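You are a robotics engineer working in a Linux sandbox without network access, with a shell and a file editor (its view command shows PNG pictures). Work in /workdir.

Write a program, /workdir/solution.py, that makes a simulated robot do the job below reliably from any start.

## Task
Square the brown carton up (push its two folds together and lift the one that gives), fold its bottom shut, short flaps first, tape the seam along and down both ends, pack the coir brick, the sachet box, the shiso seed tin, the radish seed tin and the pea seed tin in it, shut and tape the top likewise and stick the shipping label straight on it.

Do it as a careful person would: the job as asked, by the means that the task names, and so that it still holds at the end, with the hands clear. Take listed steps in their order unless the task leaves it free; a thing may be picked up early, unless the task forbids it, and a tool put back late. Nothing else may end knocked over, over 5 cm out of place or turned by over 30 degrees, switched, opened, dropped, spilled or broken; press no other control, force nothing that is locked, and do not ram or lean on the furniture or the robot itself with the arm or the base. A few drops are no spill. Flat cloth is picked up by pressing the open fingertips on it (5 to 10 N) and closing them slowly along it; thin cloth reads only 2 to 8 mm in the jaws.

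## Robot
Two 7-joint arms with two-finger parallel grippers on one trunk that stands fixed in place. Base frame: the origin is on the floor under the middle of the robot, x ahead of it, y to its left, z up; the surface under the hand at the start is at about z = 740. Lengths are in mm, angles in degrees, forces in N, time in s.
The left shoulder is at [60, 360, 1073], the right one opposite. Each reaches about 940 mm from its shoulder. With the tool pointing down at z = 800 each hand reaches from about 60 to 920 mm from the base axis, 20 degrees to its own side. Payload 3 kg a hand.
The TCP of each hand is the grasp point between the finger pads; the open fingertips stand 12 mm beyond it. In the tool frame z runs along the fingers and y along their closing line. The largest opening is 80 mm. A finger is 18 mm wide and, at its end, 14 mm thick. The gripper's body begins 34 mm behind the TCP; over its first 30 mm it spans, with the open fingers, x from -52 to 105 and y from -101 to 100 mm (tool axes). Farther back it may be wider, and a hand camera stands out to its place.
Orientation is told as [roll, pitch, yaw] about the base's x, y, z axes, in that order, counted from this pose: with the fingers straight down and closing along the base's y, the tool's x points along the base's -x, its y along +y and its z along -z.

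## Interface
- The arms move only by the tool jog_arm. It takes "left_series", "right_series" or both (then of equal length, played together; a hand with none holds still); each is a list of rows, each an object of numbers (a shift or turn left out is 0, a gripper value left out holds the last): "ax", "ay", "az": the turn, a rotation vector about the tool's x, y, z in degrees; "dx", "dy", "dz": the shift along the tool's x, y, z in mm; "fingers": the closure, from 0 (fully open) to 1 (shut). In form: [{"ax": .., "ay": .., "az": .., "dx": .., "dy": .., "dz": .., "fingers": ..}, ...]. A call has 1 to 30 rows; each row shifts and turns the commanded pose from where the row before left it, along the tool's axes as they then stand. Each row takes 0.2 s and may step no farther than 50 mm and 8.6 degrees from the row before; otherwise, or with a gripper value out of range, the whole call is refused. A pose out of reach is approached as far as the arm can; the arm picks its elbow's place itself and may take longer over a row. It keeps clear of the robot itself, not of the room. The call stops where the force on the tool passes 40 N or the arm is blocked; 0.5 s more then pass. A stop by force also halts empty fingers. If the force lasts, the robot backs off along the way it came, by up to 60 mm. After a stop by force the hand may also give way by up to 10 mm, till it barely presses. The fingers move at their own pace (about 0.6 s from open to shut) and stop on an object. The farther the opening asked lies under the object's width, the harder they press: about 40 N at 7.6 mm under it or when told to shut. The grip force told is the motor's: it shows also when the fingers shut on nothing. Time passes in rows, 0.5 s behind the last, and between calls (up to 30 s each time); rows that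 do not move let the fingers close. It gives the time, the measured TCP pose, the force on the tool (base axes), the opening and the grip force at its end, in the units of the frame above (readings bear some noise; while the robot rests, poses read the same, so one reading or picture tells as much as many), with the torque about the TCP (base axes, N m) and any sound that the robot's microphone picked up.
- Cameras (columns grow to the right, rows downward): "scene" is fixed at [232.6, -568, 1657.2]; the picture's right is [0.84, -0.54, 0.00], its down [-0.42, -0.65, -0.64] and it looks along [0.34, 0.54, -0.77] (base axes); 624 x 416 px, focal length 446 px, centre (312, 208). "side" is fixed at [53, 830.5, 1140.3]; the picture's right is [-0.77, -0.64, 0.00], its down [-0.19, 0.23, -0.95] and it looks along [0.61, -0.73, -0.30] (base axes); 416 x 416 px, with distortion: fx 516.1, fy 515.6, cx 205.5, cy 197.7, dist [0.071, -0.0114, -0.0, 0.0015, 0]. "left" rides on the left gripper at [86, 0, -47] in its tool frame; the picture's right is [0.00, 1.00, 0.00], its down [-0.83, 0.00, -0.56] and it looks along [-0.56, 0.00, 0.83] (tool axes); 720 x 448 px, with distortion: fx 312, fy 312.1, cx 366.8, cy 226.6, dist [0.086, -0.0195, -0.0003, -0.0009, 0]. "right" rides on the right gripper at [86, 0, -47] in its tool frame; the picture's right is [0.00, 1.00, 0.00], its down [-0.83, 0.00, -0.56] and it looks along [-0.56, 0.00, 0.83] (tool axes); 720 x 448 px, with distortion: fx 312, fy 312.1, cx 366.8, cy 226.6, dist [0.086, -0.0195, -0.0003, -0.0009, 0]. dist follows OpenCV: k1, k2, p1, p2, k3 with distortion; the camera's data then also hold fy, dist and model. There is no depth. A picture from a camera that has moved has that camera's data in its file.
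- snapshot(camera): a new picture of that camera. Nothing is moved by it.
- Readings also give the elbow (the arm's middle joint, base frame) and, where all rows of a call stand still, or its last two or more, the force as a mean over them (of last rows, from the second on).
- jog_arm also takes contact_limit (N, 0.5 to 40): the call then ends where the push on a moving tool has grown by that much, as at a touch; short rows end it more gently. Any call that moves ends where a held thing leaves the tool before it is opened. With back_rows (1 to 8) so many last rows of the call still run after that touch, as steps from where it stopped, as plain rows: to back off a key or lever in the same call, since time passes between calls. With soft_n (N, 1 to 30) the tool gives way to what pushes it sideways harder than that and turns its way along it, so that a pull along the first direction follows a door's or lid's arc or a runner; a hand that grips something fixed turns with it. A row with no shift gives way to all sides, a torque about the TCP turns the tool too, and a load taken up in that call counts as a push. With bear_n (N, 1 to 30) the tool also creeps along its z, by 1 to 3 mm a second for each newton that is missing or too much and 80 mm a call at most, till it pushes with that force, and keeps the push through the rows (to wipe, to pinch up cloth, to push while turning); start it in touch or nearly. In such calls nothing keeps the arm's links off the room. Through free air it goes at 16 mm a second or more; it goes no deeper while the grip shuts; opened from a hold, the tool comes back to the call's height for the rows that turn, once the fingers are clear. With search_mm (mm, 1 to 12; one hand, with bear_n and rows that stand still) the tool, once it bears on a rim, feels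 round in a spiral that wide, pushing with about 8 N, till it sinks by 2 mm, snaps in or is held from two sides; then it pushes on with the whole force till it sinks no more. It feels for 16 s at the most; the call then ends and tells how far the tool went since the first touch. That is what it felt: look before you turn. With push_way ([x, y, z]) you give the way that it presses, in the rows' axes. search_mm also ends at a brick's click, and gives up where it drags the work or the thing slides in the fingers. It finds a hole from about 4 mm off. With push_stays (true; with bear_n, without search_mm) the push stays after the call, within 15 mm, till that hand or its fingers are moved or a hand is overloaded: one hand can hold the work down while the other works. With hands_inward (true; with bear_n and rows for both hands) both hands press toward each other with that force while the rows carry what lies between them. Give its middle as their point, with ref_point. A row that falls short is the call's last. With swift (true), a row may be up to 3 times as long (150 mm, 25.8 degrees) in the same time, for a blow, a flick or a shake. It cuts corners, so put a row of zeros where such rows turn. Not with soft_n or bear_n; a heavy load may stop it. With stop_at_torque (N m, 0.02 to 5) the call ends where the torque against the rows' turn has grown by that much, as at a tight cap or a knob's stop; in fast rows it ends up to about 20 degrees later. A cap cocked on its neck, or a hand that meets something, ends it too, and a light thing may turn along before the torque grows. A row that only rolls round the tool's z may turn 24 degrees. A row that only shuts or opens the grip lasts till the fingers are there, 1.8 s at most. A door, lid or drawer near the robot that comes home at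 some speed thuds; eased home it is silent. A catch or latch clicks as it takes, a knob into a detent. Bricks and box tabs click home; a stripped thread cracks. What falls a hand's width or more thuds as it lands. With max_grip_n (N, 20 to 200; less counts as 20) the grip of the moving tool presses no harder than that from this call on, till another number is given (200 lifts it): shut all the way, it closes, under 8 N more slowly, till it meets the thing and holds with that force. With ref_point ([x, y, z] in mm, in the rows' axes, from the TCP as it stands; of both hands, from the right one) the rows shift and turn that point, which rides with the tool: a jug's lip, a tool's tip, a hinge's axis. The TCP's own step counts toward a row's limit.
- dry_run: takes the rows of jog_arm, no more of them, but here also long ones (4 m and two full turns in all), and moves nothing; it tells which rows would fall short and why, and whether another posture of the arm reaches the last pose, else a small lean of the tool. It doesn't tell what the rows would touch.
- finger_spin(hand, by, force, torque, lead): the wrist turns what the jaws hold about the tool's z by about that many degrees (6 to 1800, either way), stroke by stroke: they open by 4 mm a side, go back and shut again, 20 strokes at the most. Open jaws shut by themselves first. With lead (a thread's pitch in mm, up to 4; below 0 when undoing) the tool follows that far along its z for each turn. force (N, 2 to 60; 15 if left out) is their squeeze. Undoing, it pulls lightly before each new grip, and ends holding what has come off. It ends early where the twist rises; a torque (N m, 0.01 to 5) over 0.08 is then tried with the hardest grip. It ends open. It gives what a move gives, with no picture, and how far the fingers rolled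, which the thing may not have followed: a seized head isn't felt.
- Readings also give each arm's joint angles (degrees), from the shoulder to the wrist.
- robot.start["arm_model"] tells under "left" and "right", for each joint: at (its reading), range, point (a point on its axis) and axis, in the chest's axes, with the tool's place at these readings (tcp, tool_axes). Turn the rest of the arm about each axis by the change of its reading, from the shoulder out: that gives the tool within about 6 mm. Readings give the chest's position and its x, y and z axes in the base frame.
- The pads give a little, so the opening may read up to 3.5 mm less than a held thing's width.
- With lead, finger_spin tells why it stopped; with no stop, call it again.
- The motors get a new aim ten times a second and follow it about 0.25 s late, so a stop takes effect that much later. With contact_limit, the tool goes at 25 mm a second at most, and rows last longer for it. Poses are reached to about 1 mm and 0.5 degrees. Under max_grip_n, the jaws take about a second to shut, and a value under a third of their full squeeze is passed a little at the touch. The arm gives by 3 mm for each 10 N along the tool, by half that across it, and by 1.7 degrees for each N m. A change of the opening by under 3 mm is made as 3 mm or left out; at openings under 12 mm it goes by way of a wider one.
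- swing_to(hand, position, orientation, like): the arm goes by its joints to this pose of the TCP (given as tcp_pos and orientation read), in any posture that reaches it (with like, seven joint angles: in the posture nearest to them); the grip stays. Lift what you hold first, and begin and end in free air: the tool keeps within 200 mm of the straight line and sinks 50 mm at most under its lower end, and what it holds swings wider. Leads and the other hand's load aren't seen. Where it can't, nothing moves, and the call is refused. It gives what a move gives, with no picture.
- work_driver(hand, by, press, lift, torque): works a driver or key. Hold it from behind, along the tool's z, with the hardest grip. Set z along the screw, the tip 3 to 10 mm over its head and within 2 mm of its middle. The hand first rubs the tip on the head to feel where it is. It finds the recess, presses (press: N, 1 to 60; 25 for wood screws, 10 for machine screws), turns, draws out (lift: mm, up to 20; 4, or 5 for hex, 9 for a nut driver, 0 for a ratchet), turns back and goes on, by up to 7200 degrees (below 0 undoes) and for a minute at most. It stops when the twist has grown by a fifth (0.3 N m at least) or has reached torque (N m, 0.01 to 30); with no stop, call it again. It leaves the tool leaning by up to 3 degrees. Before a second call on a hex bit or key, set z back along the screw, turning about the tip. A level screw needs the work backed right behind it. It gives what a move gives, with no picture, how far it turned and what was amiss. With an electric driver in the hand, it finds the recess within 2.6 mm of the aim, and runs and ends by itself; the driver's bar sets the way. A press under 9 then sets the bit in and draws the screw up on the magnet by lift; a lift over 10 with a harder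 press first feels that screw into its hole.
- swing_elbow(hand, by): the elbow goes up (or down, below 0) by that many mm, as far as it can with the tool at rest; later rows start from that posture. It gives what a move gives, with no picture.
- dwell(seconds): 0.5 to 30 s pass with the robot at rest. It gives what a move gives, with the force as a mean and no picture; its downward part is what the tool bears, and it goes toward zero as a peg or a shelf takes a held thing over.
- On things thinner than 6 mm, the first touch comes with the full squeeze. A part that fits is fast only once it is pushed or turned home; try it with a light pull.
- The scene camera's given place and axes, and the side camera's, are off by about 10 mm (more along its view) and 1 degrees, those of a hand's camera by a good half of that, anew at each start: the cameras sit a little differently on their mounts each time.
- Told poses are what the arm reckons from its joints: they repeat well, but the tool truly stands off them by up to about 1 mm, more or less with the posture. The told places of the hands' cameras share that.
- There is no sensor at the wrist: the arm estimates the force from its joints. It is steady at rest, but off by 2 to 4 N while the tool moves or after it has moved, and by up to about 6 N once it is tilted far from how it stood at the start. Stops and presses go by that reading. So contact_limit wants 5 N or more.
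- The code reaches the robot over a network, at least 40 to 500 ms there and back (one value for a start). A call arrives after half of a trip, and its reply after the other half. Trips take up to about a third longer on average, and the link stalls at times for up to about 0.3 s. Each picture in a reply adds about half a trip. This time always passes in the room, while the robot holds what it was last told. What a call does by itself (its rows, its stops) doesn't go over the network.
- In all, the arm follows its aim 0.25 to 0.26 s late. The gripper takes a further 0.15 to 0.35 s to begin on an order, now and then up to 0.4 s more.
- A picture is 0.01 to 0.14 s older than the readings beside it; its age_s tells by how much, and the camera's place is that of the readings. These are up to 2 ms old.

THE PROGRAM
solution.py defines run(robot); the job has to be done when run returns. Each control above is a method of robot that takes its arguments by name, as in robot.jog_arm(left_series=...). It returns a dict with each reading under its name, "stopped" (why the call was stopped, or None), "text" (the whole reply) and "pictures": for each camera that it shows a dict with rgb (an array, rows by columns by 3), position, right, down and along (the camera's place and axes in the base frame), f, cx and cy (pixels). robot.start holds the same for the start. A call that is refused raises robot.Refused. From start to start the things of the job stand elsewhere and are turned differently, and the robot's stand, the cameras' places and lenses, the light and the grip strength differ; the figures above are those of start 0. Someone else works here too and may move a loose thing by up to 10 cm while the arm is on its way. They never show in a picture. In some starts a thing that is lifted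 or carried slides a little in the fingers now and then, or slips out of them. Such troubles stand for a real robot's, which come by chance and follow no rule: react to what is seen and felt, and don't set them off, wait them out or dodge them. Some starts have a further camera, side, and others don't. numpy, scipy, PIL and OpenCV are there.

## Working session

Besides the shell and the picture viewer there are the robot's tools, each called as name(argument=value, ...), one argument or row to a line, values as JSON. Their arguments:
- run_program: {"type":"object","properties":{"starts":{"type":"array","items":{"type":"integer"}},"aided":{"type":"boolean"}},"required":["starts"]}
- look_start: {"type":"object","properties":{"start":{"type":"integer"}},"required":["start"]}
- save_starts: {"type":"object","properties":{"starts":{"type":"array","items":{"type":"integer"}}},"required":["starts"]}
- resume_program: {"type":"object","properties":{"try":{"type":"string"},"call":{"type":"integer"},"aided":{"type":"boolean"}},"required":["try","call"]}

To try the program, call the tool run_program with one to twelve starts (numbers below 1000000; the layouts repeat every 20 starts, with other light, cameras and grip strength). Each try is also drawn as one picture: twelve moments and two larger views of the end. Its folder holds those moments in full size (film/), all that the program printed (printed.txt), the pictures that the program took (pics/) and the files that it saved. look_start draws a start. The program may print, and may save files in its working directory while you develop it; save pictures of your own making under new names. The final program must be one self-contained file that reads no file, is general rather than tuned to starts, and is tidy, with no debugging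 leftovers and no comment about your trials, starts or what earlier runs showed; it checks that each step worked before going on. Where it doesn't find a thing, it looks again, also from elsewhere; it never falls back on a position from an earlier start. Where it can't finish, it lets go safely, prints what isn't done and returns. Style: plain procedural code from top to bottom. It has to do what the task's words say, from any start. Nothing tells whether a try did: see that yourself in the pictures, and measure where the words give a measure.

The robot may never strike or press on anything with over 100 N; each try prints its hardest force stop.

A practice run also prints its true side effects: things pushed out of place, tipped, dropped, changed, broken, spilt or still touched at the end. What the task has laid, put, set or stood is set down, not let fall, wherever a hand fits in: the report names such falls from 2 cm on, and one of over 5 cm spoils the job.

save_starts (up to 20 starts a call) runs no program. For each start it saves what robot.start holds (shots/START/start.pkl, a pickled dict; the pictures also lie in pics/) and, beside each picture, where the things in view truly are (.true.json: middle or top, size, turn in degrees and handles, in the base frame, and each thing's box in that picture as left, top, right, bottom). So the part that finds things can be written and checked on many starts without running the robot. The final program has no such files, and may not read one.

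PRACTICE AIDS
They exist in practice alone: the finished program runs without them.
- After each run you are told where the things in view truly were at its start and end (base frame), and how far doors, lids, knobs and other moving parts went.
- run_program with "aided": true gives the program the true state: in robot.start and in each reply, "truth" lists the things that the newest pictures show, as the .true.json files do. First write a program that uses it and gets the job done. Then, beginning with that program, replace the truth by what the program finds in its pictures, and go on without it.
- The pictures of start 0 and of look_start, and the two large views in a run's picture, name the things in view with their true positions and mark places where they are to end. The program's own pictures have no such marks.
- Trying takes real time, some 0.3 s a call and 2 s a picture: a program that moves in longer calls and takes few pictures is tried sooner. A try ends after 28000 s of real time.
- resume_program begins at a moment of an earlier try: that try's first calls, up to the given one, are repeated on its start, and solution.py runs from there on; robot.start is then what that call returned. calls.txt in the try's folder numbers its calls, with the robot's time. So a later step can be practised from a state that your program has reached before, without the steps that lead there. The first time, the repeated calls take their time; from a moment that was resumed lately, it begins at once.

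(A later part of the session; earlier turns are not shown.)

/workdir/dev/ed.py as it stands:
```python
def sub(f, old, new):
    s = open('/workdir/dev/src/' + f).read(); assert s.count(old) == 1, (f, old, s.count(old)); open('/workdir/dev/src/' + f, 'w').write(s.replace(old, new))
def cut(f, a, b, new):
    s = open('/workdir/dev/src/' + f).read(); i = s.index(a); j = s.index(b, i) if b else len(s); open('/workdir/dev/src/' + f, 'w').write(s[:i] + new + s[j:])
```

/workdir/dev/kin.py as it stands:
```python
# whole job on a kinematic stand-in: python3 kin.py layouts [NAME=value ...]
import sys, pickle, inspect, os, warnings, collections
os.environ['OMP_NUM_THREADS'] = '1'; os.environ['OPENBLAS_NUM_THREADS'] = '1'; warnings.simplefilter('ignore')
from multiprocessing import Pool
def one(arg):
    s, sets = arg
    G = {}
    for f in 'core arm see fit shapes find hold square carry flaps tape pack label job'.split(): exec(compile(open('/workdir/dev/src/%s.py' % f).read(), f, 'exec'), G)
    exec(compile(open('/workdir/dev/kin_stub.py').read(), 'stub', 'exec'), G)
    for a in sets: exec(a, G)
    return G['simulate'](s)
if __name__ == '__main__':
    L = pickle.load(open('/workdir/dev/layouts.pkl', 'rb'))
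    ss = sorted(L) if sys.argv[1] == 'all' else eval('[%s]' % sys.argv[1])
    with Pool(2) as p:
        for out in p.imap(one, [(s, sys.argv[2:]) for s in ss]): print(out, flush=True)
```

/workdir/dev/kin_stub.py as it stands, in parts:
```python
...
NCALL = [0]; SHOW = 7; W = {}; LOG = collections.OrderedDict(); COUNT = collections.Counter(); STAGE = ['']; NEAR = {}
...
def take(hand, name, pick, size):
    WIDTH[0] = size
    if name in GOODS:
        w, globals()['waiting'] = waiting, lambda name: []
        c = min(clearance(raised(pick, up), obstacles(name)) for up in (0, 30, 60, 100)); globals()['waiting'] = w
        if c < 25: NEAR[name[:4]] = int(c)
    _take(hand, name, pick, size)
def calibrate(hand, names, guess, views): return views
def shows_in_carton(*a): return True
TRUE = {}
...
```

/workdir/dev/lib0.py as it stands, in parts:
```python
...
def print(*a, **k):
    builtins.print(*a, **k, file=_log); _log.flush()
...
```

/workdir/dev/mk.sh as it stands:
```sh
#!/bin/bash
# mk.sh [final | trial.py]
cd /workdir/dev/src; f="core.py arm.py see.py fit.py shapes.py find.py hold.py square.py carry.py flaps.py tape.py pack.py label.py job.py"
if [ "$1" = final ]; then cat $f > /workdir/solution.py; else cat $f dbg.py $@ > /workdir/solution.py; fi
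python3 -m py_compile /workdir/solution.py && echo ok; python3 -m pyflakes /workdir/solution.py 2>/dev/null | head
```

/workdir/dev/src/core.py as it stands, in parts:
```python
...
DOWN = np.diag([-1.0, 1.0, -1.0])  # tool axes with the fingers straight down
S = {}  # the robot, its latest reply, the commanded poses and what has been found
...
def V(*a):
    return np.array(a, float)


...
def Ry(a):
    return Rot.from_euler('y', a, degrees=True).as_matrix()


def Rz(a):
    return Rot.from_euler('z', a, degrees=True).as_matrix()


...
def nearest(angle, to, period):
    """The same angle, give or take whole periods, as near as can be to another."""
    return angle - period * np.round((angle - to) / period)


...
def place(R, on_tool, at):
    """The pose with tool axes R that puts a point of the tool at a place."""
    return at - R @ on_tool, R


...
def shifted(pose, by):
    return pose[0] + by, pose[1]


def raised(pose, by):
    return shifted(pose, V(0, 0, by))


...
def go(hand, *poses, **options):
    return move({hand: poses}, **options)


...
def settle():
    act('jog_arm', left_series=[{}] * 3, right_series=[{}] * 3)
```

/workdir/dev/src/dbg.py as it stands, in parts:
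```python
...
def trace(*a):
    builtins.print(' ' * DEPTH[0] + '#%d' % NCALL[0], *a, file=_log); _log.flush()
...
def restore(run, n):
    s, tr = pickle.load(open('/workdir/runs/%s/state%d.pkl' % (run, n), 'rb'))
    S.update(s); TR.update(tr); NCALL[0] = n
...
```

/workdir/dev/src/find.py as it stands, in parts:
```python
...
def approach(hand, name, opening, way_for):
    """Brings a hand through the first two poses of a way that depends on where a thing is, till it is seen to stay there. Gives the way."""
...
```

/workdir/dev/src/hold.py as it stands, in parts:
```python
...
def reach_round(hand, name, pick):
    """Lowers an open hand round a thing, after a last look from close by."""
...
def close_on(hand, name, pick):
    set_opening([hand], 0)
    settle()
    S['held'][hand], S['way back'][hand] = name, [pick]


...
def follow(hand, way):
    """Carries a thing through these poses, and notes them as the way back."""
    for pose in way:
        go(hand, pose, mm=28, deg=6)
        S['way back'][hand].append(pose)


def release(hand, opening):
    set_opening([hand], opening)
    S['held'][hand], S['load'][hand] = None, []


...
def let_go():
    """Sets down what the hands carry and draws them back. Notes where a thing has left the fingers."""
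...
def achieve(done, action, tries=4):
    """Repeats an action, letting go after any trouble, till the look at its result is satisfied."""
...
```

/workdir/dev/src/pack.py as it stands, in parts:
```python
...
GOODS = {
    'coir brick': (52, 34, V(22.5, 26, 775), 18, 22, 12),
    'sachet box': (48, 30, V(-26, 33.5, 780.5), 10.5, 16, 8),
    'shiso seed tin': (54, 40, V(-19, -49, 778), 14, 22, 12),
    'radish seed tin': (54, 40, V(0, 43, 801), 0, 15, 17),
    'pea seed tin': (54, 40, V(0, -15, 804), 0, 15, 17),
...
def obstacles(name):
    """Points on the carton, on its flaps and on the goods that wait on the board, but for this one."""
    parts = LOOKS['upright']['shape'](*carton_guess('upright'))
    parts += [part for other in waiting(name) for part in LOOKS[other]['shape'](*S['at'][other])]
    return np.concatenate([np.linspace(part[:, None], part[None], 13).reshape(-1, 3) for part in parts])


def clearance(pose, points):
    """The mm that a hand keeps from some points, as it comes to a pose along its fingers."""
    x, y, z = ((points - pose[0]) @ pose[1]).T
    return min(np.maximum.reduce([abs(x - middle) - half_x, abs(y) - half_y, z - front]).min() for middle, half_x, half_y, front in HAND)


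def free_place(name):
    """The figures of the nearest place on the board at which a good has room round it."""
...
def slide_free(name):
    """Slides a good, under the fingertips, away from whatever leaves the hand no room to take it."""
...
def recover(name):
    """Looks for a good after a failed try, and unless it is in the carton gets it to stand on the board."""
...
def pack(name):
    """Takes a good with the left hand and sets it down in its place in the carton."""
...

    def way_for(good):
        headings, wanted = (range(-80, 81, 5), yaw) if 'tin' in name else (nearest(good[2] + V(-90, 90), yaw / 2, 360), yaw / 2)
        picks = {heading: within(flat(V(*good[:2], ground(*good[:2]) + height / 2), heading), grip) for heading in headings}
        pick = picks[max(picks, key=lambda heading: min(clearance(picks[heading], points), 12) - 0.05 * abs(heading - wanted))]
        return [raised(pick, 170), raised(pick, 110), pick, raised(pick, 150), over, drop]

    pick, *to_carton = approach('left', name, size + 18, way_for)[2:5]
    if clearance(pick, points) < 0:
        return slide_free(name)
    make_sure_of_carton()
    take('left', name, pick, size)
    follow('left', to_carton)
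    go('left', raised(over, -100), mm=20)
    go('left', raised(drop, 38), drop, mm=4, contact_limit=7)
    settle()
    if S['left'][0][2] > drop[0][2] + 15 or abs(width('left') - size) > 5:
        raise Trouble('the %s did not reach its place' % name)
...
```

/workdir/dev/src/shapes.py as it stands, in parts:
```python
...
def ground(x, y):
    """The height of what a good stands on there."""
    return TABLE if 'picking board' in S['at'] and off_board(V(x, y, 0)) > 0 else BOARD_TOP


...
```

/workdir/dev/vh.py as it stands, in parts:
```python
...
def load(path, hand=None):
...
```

```bash
cd /workdir/dev; cat > e33.py <<'E'
from ed import *
sub('pack.py', '''    if clearance(pick, points) < 0:
''', '''    if clearance(pick, points) < 0 and abs(free_place(name) - S['at'][name])[:2].max() > 10:
''')
E
python3 e33.py; python3 - <<'E'
s=open('/workdir/dev/kin_stub.py').read()
s=s.replace("""        w, globals()['waiting'] = waiting, lambda name: []
        c = min(clearance(raised(pick, up), obstacles(name)) for up in (0, 30, 60, 100)); globals()['waiting'] = w
        if c < 25: NEAR[name[:4]] = int(c)""","""        c = min(clearance(raised(pick, up), obstacles(name)) for up in (0, 30, 60, 100))
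        if c < 10: NEAR[name[:4]] = int(c)""")
s=s.replace("def calibrate(", "def slide_free(name): NEAR['SLIDE'] = name; TRUE[name] = S['at'][name] = free_place(name)\ndef recover(name): pass\ndef calibrate(")
open('/workdir/dev/kin_stub.py','w').write(s)
E
cat > src/t1.py <<'E'
def topple(name, at, heading, tip=True):
    size, height, slot, lean, pitch, bite = GOODS[name]
    def way_for(good):
        h = -30 if 'tin' in name else nearest(good[2] + 90, -40, 180)
        pick = place(Rz(h) @ Ry(-20 * ('tin' in name)) @ DOWN, V(0, 0, 12), V(*good[:2], ground(*good[:2]) + height - 20))
        put = (V(*at, 786), Rz(heading) @ Ry(45) @ DOWN) if tip else (V(*at, pick[0][2] + 1), Rz(heading - h) @ pick[1])
        return [raised(pick, 170), raised(pick, 110), pick, raised(pick, 150), raised(put, 100), put]
    pick, *way = approach('left', name, size + 18, way_for)[2:]
    reach_round('left', name, pick); close_on('left', name, pick)
    follow('left', way)
    release('left', 80 if tip else size + 10); settle()
    go('left', shifted(way[-1], -30 * way[-1][1][:, 2]), way[-2])
    S['at'][name][:2] = at; S['astray'].add(name)
def trial():
    restore('112_start205', 566); NCALL[0] = 566
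    S['seen at'] = None; brick, sachets = S['at']['coir brick'].copy(), S['at']['sachet box'].copy(); mid = (brick + sachets)[:2] / 2
    trace(S['at'])
    def get_in(name):
        if name in S['astray']:
            recover(name)
        if name not in S['packed']:
            S['astray'].add(name)
            pack(name)
    # a tin set close beside the brick, another beside the sachets
    for tin, box, gap in ('shiso seed tin', brick, 26 + 27 + 8), ('pea seed tin', sachets, 24 + 27 + 5):
        near = min(('shiso seed tin', 'pea seed tin'), key=lambda n: np.linalg.norm((S['at'][n] - box)[:2]))
        d = Rz(box[2]) @ V(0, 1, 0); d = Rz(box[2]) @ V(1, 0, 0); d = d * np.sign(d @ (S['at'][near] - box))
        to = box[:2] + gap * d[:2]
        topple(near, to, nearest(box[2], -30, 180), False); S['astray'].discard(near)
    T = {'coir brick': [], 'sachet box': [],
         'shiso seed tin': [(mid, -13), (mid, -103)],
         'radish seed tin': [(mid, 70)],
         'pea seed tin': [(mid, -150), (mid + V(60, -110), -50)]}
    for name in T:
        for t in T[name]:
            trace('DROP', name, t)
            try:
                topple(name, *t)
            except Trouble: let_go()
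            for k in range(2):
                try: recover(name); break
                except Trouble: let_go()
            if name in S['packed']: break
        achieve(lambda: name in S['packed'], lambda: get_in(name), 6)
E
./mk.sh t1.py; (python3 kin.py all > /tmp/kin.txt 2>&1 &) ; python3 -c "
import pickle; s,t=pickle.load(open('/workdir/runs/112_start205/state566.pkl','rb')); print(s['at'], s['centre'])"
```

```text
ok
{'tape gun': array([ 4.81566051e+02, -2.15505979e+02, -3.27734325e-01]), 'label': array([ 482.64494915, -408.50661315,   -0.6982064 ]), 'coir brick': array([422.59812272, 395.87099648,  77.7162246 ]), 'sachet box': array([558.00326137, 358.84912652,  70.64606357]), 'shiso seed tin': array([605.11634278, 443.66016746,   0.6217677 ]), 'radish seed tin': array([515.85582102, 468.34630606,   1.67997716]), 'pea seed tin': array([426.1112873 , 492.67419452,  -1.64594296]), 'picking board': array([502.14801641, 421.94265131,  74.70547951])} [497.02553507  57.08921478   0.        ]
```

resume_program(
  try="112_start205",
  call=566,
  aided=true,
)

```text
start 205: the program ran to its end; ended at 2074 s after 805 calls; force stops 0; side effects: none; picture: runs/121_start205/film.png
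truly, at the start (base frame, mm): brown carton middle [425.0, 116.0, 742.0], turned -59.0 degrees; coir brick middle [422.0, 396.0, 763.0], turned 77.0 degrees; brown carton inside top [387.0, 93.0, 818.0], turned -59.0 degrees; sachet box middle [557.0, 358.0, 761.0], turned 70.0 degrees; shiso seed tin middle [604.0, 443.0, 766.0], turned 66.0 degrees; radish seed tin middle [515.0, 468.0, 766.0], turned 76.0 degrees; pea seed tin middle [427.0, 492.0, 766.0], turned 86.0 degrees; shipping label middle [483.0, -409.0, 815.0], turned -91.0 degrees; picking board middle [502.0, 421.0, 743.0], turned 74.0 degrees; brown carton back top flap middle [579.0, 34.0, 751.0], turned to 0.0 degrees (shut 90.0, open 0.0); brown carton right top flap middle [594.0, 2.0, 744.0], turned to -0.0 degrees (shut 90.0, open 0.0); brown carton back wall middle [503.0, -12.0, 751.0], turned to 178.0 degrees (shut 90.0, open 0.0); brown carton back bottom flap middle [427.0, -58.0, 751.0], turned to 0.0 degrees (shut 90.0, open 0.0); brown carton right bottom flap middle [449.0, -86.0, 744.0], turned to -0.0 degrees (shut 90.0, open 0.0); brown carton front top flap middle [501.0, 162.0, 742.0], turned to 0.0 degrees (shut 90.0, open 0.0); carton leaflet middle [862.0, -174.0, 873.0], turned -90.0 degrees
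truly, at the end (base frame, mm): brown carton middle [457.0, -67.0, 792.0], turned 141.0 degrees; coir brick middle [469.0, -8.0, 763.0], turned 142.0 degrees; sachet box middle [508.0, -50.0, 761.0], turned -37.0 degrees; shiso seed tin middle [550.0, 19.0, 766.0], turned -124.0 degrees; radish seed tin middle [479.0, -39.0, 798.0], turned 174.0 degrees; pea seed tin middle [512.0, 7.0, 803.0], turned -149.0 degrees; shipping label middle [483.0, -409.0, 815.0], turned -91.0 degrees; brown carton back top flap middle [573.0, 84.0, 854.0], turned to -72.8 degrees (shut 90.0, open 0.0); brown carton front top flap middle [435.0, -94.0, 858.0], turned to -66.7 degrees (shut 90.0, open 0.0); brown carton back wall middle [550.0, 55.0, 792.0], turned to 91.6 degrees (shut 90.0, open 0.0); brown carton left top flap middle [620.0, -98.0, 851.0], turned to -71.4 degrees (shut 90.0, open 0.0); brown carton right top flap middle [387.0, 87.0, 849.0], turned to -75.3 degrees (shut 90.0, open 0.0); brown carton right wall middle [417.0, 65.0, 792.0], turned to 88.4 degrees (shut 90.0, open 0.0); brown carton left wall middle [591.0, -76.0, 792.0], turned to 88.4 degrees (shut 90.0, open 0.0); brown carton back bottom flap middle [526.0, 26.0, 742.0], turned to 90.0 degrees (shut 90.0, open 0.0); brown carton front bottom flap middle [481.0, -37.0, 742.0], turned to 90.0 degrees (shut 90.0, open 0.0)
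truly, parts that move: brown carton back top flap turns from 90 (shut) to 0 (open) degrees: 0 at the start, -130.9 to 0 on the way, -72.8 at the end; brown carton right top flap turns from 90 (shut) to 0 (open) degrees: -0 at the start, -130.5 to -0 on the way, -75.3 at the end; brown carton back wall turns from 90 (shut) to 0 (open) degrees: 178 at the start, 91.5 to 178 on the way, 91.6 at the end; brown carton back bottom flap turns from 90 (shut) to 0 (open) degrees: 0 at the start, 0 to 90 on the way, 90 at the end; brown carton right bottom flap turns from 90 (shut) to 0 (open) degrees: -0 at the start, -0 to 89.8 on the way, 89.7 at the end; brown carton front top flap turns from 90 (shut) to 0 (open) degrees: 0 at the start, -67.6 to 0 on the way, -66.7 at the end; brown carton left top flap turns from 90 (shut) to 0 (open) degrees: -72.3 at the start, -72.3 to -71.4 on the way, -71.4 at the end; brown carton right wall turns from 90 (shut) to 0 (open) degrees: 88.5 at the start, 88.4 to 88.5 on the way, 88.4 at the end
```

```bash
cd /workdir/runs; grep -vE "^ *#[0-9]+ (carton|close look|low)" 121_start205/log.txt | cut -c1-230 | head -120; cat /tmp/kin.txt | cut -c1-250
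```

```text
#566 {'tape gun': array([ 481.6, -215.5,   -0.3]), 'label': array([ 482.6, -408.5,   -0.7]), 'coir brick': array([422.6, 395.9,  77.7]), 'sachet box': array([558. , 358.8,  70.6]), 'shiso seed tin': array([605.1, 443.7,   0.6]), '
#572 found pea seed tin q 1.08 [426.3 491.3  -1.7] err [-0.7 -0.7  0. ]
#590 found shiso seed tin q 1.02 [603.2 441.9  -1. ] err [-0.8 -1.1  0. ]
#602 pack coir brick t=984
 #617 found coir brick q 1.04 [422.8 395.8  77.6] err [ 0.8 -0.2  0.6]
 #617 slide_free coir brick t=1001
#626 recover coir brick t=1018
 #638 in carton False []
 #652 stray upright [445.7 377.7  77.4] q 0.38 true {'centre': [445.0, 377.0, 763.0], 'yaw': 77.0, 'tilt': 0} local [-274.   174.4    0. ]
#652 pack coir brick t=1046
 #667 found coir brick q 1.10 [445.8 377.   77.4] err [ 0.8 -0.   0.4]
 #686 in carton True [('coir', [25.0, 26.0, 763.0], 6)]
#686 pack sachet box t=1093
 #701 found sachet box q 1.05 [557.4 357.9  70.9] err [ 0.4 -0.1  0.9]
 #701 slide_free sachet box t=1115
#709 recover sachet box t=1132
 #719 in carton False [('coir', [25.0, 25.0, 763.0], 6)]
 #732 stray upright [511.9 364.5  70.5] q 0.54 true {'centre': [511.0, 364.0, 761.0], 'yaw': 70.0, 'tilt': 0} local [-218.5  217.7    0. ]
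#732 pack sachet box t=1159
 #750 found sachet box q 1.05 [511.8 364.9  70.4] err [0.8 0.9 0.4]
 #769 in carton True [('coir', [27.0, 26.0, 763.0], 5), ('sach', [-28.0, 34.0, 762.0], 8)]
#769 DROP shiso seed tin (array([490.3, 377.4]), -13)
#775 found shiso seed tin q 1.02 [573.1 406.2  -3.2] err [-0.9 -0.8  0. ]
#787 recover shiso seed tin t=1241
 #799 in carton False [('coir', [24.0, 25.0, 763.0], 5), ('sach', [-31.0, 33.0, 762.0], 8)]
 #814 stray on its side [494.8 376.5 -13.2] q 0.92 true {'centre': [494.0, 376.0, 773.0], 'yaw': 71.0, 'tilt': 88} local [-236.2  213.2    0. ]
 #814 stand_up shiso seed tin t=1272
 #834 stray upright [452.2 388.9 -12.9] q 1.41 true {'centre': [452.0, 389.0, 766.0], 'yaw': -4.0, 'tilt': 0} local [-273.8  189.7    0. ]
#834 DROP shiso seed tin (array([490.3, 377.4]), -103)
#840 found shiso seed tin q 1.04 [451.8 387.7 -12.2] err [-0.2 -1.3  0. ]
#849 MOVED brown carton [437.0, 6.0, 792.0] 131.0 -> [444.0, -4.0, 792.0] 132.0 90
#849 ['the left forearm leant on something, up to 7 N']
#852 MOVED brown carton [445.0, -4.0, 792.0] 131.0 -> [454.0, -23.0, 792.0] 134.0 90
#852 MOVED coir brick [467.0, 51.0, 763.0] 133.0 -> [473.0, 33.0, 763.0] 136.0 6
#852 MOVED sachet box [499.0, 3.0, 762.0] -46.0 -> [507.0, -12.0, 762.0] -44.0 7
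#852 recover shiso seed tin t=1333
 #864 in carton False [('coir', [25.0, 24.0, 763.0], 6), ('sach', [-30.0, 33.0, 762.0], 7)]
 #877 stray on its side [487.2 377.6 257.4] q 0.91 true {'centre': [487.0, 378.0, 773.0], 'yaw': -16.0, 'tilt': 88} local [-258.9  228.5    0. ]
 #877 stand_up shiso seed tin t=1362
 #900 stray upright [498.5 417.3 257.4] q 1.38 true {'centre': [498.0, 417.0, 766.0], 'yaw': -75.0, 'tilt': 0} local [-279.   264.6    0. ]
#900 recover shiso seed tin t=1402
 #914 in carton False [('coir', [25.0, 24.0, 763.0], 6), ('sach', [-31.0, 33.0, 762.0], 7)]
 #929 stray upright [498.4 416.8 258.9] q 1.55 true {'centre': [498.0, 417.0, 766.0], 'yaw': -75.0, 'tilt': 0} local [-278.5  264.2    0. ]
#929 pack shiso seed tin t=1443
 #946 found shiso seed tin q 1.08 [497.8 416.2 260.5] err [-0.2 -0.8  0. ]
 #965 in carton True [('coir', [24.0, 22.0, 763.0], 6), ('sach', [-32.0, 30.0, 762.0], 7), ('shis', [-21.0, -50.0, 766.0], 6)]
#965 DROP radish seed tin (array([490.3, 377.4]), 70)
#973 found radish seed tin q 1.01 [515.5 467.9   2. ] err [-0.5 -1.1  0. ]
#985 recover radish seed tin t=1523
 #997 in carton False [('coir', [25.0, 24.0, 763.0], 6), ('sach', [-31.0, 33.0, 762.0], 7), ('shis', [-21.0, -47.0, 766.0], 6)]
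 #1010 stray on its side [490.8 382.2  69.9] q 0.93 true {'centre': [490.0, 382.0, 773.0], 'yaw': 160.0, 'tilt': 88} local [-257.1  235.2    0. ]
 #1010 stand_up radish seed tin t=1555
 #1032 stray upright [467.2 323.2  71.6] q 1.56 true {'centre': [467.0, 327.0, 765.0], 'yaw': 169.0, 'tilt': 14} local [-232.7  176.5    0. ]
 #1032 fetch radish seed tin t=1590
  #1032 grip (-60, 0) clear 26
  #1032 grip (-60, 0) clear 32
 #1067 stray upright [488.4 374.3  74.4] q 1.71 true {'centre': [488.0, 374.0, 766.0], 'yaw': 169.0, 'tilt': 0} local [-253.1  227.9    0. ]
#1067 recover radish seed tin t=1641
 #1081 in carton False [('coir', [25.0, 24.0, 763.0], 6), ('sach', [-31.0, 33.0, 762.0], 7), ('shis', [-22.0, -47.0, 766.0], 6)]
 #1096 stray upright [488.6 374.1  74.8] q 1.88 true {'centre': [488.0, 374.0, 766.0], 'yaw': 169.0, 'tilt': 0} local [-252.8  227.6    0. ]
#1096 pack radish seed tin t=1679
 #1115 found radish seed tin q 1.11 [488.8 373.8  74.8] err [ 0.8 -0.2  0. ]
 #1134 in carton True [('coir', [25.0, 24.0, 763.0], 6), ('sach', [-31.0, 33.0, 762.0], 7), ('shis', [-22.0, -47.0, 766.0], 6), ('radi', [-3.0, 44.0, 798.0], 5)]
#1134 DROP pea seed tin (array([490.3, 377.4]), -150)
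#1142 found pea seed tin q 0.98 [433.6 451.   -2. ] err [-0.4 -1.   0. ]
#1154 recover pea seed tin t=1761
 #1166 in carton False [('coir', [25.0, 24.0, 763.0], 6), ('sach', [-31.0, 33.0, 762.0], 7), ('shis', [-22.0, -47.0, 766.0], 6), ('radi', [-3.0, 43.0, 798.0], 5)]
 #1181 stray on its side [487.9 374.5 209.6] q 0.97 true {'centre': [488.0, 374.0, 773.0], 'yaw': -62.0, 'tilt': 88} local [-253.6  227.7    0. ]
 #1181 stand_up pea seed tin t=1795
 #1201 stray upright [526.7 396.  211.1] q 1.83 true {'centre': [525.0, 395.0, 766.0], 'yaw': -106.0, 'tilt': 0} local [-240.9  270.2    0. ]
#1201 DROP pea seed tin (array([550.3, 267.4]), -50)
#1210 found pea seed tin q 1.02 [525.1 394.5 210.1] err [ 0.1 -0.5  0. ]
#1219 MOVED brown carton [457.0, -22.0, 792.0] 135.0 -> [458.0, -45.0, 792.0] 142.0 90
#1219 MOVED coir brick [475.0, 34.0, 763.0] 136.0 -> [469.0, 14.0, 763.0] 143.0 6
#1219 MOVED sachet box [510.0, -11.0, 762.0] -43.0 -> [509.0, -27.0, 761.0] -36.0 7
#1219 MOVED shiso seed tin [558.0, 54.0, 766.0] -130.0 -> [549.0, 42.0, 766.0] -124.0 5
#1219 MOVED radish seed tin [482.0, 1.0, 798.0] 170.0 -> [480.0, -17.0, 798.0] 175.0 5
#1222 MOVED brown carton [458.0, -45.0, 792.0] 142.0 -> [457.0, -67.0, 792.0] 141.0 90
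#1222 MOVED coir brick [469.0, 14.0, 763.0] 143.0 -> [469.0, -8.0, 763.0] 142.0 6
#1222 MOVED sachet box [509.0, -27.0, 761.0] -36.0 -> [508.0, -50.0, 761.0] -37.0 7
#1222 MOVED shiso seed tin [549.0, 42.0, 766.0] -124.0 -> [549.0, 19.0, 766.0] -125.0 5
#1222 MOVED radish seed tin [481.0, -17.0, 798.0] 175.0 -> [479.0, -39.0, 798.0] 174.0 5
#1222 recover pea seed tin t=1860
 #1237 in carton False [('coir', [26.0, 23.0, 763.0], 6), ('sach', [-31.0, 33.0, 761.0], 7), ('shis', [-21.0, -47.0, 766.0], 5), ('radi', [-1.0, 42.0, 798.0], 5)]
 #1250 stray on its side [558.3 271.5 311.5] q 0.95 true {'centre': [558.0, 271.0, 767.0], 'yaw': -139.0, 'tilt': 88} local [-130.2  250.2    0. ]
 #1250 fetch pea seed tin t=1897
  #1250 grip (-60, 0) clear 28
  #1250 grip (-60, 0) clear 75
 #1285 stray on its side [576.9 343.4 310.8] q 0.87 true {'centre': [577.0, 343.0, 773.0], 'yaw': -140.0, 'tilt': 88} local [-158.8  318.5    0. ]
 #1285 stand_up pea seed tin t=1948
 #1305 stray upright [546.7 374.5 310.2] q 1.64 true {'centre': [546.0, 374.0, 766.0], 'yaw': -148.0, 'tilt': 0} local [-201.8  324.1    0. ]
#1305 recover pea seed tin t=1980
 #1322 in carton False [('coir', [26.0, 24.0, 763.0], 6), ('sach', [-31.0, 33.0, 761.0], 7), ('shis', [-21.0, -46.0, 766.0], 5), ('radi', [-1.0, 42.0, 798.0], 5)]
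 #1335 stray upright [547.1 374.6 311.1] q 1.71 true {'centre': [546.0, 374.0, 766.0], 'yaw': -148.0, 'tilt': 0} local [-201.4  324.3    0. ]
#1335 pack pea seed tin t=2023
 #1352 found pea seed tin q 1.11 [547.6 374.  310.3] err [ 1.6 -0.   0. ]
 #1371 in carton True [('coir', [26.0, 24.0, 763.0], 6), ('sach', [-31.0, 34.0, 761.0], 7), ('shis', [-22.0, -47.0, 766.0], 5), ('radi', [-1.0, 42.0, 798.0], 5), ('pea ', [1.0, -14.0, 803.0], 8)]
#1371 END t=2074 cpu 89
0 L[ 639 -457] G[ 574 -287    9] {} spot [550 -15] sw [29, 13]: 2/roll_tape/r 2AA[5, 8][149, -473]
1 L[ 512 -456] G[ 544 -280   10] {'drag': [-15.0, 20.0, -10.0]} spot [527  12] sw [55, 44]: 2/roll_tape/r -2AA[5, 8][139, -450], 6/roll_tape/r 5q6, 7/stick_lab/l 3q1
2 L[ 523 -452] G[ 500 -290   13] {'drag': [-12.0, 16.0, -8.0], 'pea ': 4} spot [538  -2] sw [50, 54]: 6/roll_tape/r 6q6
3 L[ 662 -518] G[ 651 -331   13] {'drag': [-6.0, 8.0, -4.0]} spot [562 -51] sw [38, 30]: 6/roll_tape/r -1AA[5, 8][93, -512]
4 L[ 533 -408] G[ 468 -244   12] {} spot [548  28] sw [37, 57]: 6/roll_tape/r 7q6, 7/stick_lab/l 5q1
5 L[ 483 -409] G[ 498 -236   11] {'drag': [-15.0, 20.0, -10.0]} spot [498  56] sw [49, 56]: 
6 L[ 648 -407] G[ 630 -236    8] {'drag': [-6.0, 8.0, -4.0]} spot [550  44] sw [31, 26]: 6/roll_tape/r 6q6
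7 L[ 472 -400] G[ 455 -250   10] {'drag': [-12.0, 16.0, -8.0]} spot [487  38] sw [47, 65]: 6/reach_rou/r 5q5, 6/close_on/r 5q5, 6/take/r 5q5, 6/put_back/r 4q5, 6/release/r 4q5
8 L[ 622 -500] G[ 605 -350   10] {'drag': [-12.0, 16.0, -8.0]} spot [550 -62] sw [28, 24]: 6/roll_tape/r -0AA[5, 8][91, -511]
9 L[ 522 -550] G[ 505 -400   10] {'drag': [-12.0, 16.0, -8.0]} spot [ 537 -112] sw [41, 45]: 
10 L[ 700 -362] G[ 620 -154   10] {} spot [600 118] sw [39, 19]: 
11 L[ 660 -506] G[ 607 -323   13] {} spot [560 -51] sw [35, 16]: 6/roll_tape/r 1AA[5, 8][111, -499]
12 L[ 622 -550] G[ 591 -386    9] {'drag': [-6.0, 8.0, -4.0]} spot [ 550 -106] sw [30, 24]: 6/roll_tape/r 2AA[5, 8][76, -551]
13 L[ 487 -461] G[ 455 -300   10] {'drag': [-6.0, 8.0, -4.0]} spot [502 -20] sw [38, 58]: 6/roll_tape/r -5AA[5, 8][83, -473]
14 L[ 672 -456] G[ 598 -289   10] {} spot [572 -17] sw [23, 24]: 2/roll_tape/r 1AA[5, 8][137, -479], 6/roll_tape/r -2AA[5, 8][115, -473]
15 L[ 621 -471] G[ 550 -280   13] {} spot [550  -8] sw [30, 21]: 
16 L[ 622 -400] G[ 605 -250   10] {'drag': [-12.0, 16.0, -8.0]} spot [550  38] sw [27, 26]: 6/follow/r 7q2, 6/roll_tape/r 4q2, 6/feel_for/r 7q2, 7/stick_lab/l 7q1
17 L[ 551 -453] G[ 490 -287    9] {'pea ': 7} spot [550 -15] sw [42, 36]: 0/look_roun/l 7q4, 2/roll_tape/r 5q2, 2/feel_for/r 7q2, 6/follow/r 1q2, 6/roll_tape/r -2q2, 6/feel_for/r 0q2, 6/put_back/r 4q2
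18 L[ 621 -508] G[ 601 -327    9] {} spot [550 -55] sw [26, 23]: 6/roll_tape/r 0AA[5, 8][101, -497]
19 L[ 572 -450] G[ 528 -284   14] {'drag': [-3.0, 4.0, -2.0]} spot [550  -8] sw [34, 14]: 6/roll_tape/r -4AA[5, 8][111, -447]
```

```bash
cd /workdir/dev; ./mk.sh
```

```text
ok
```

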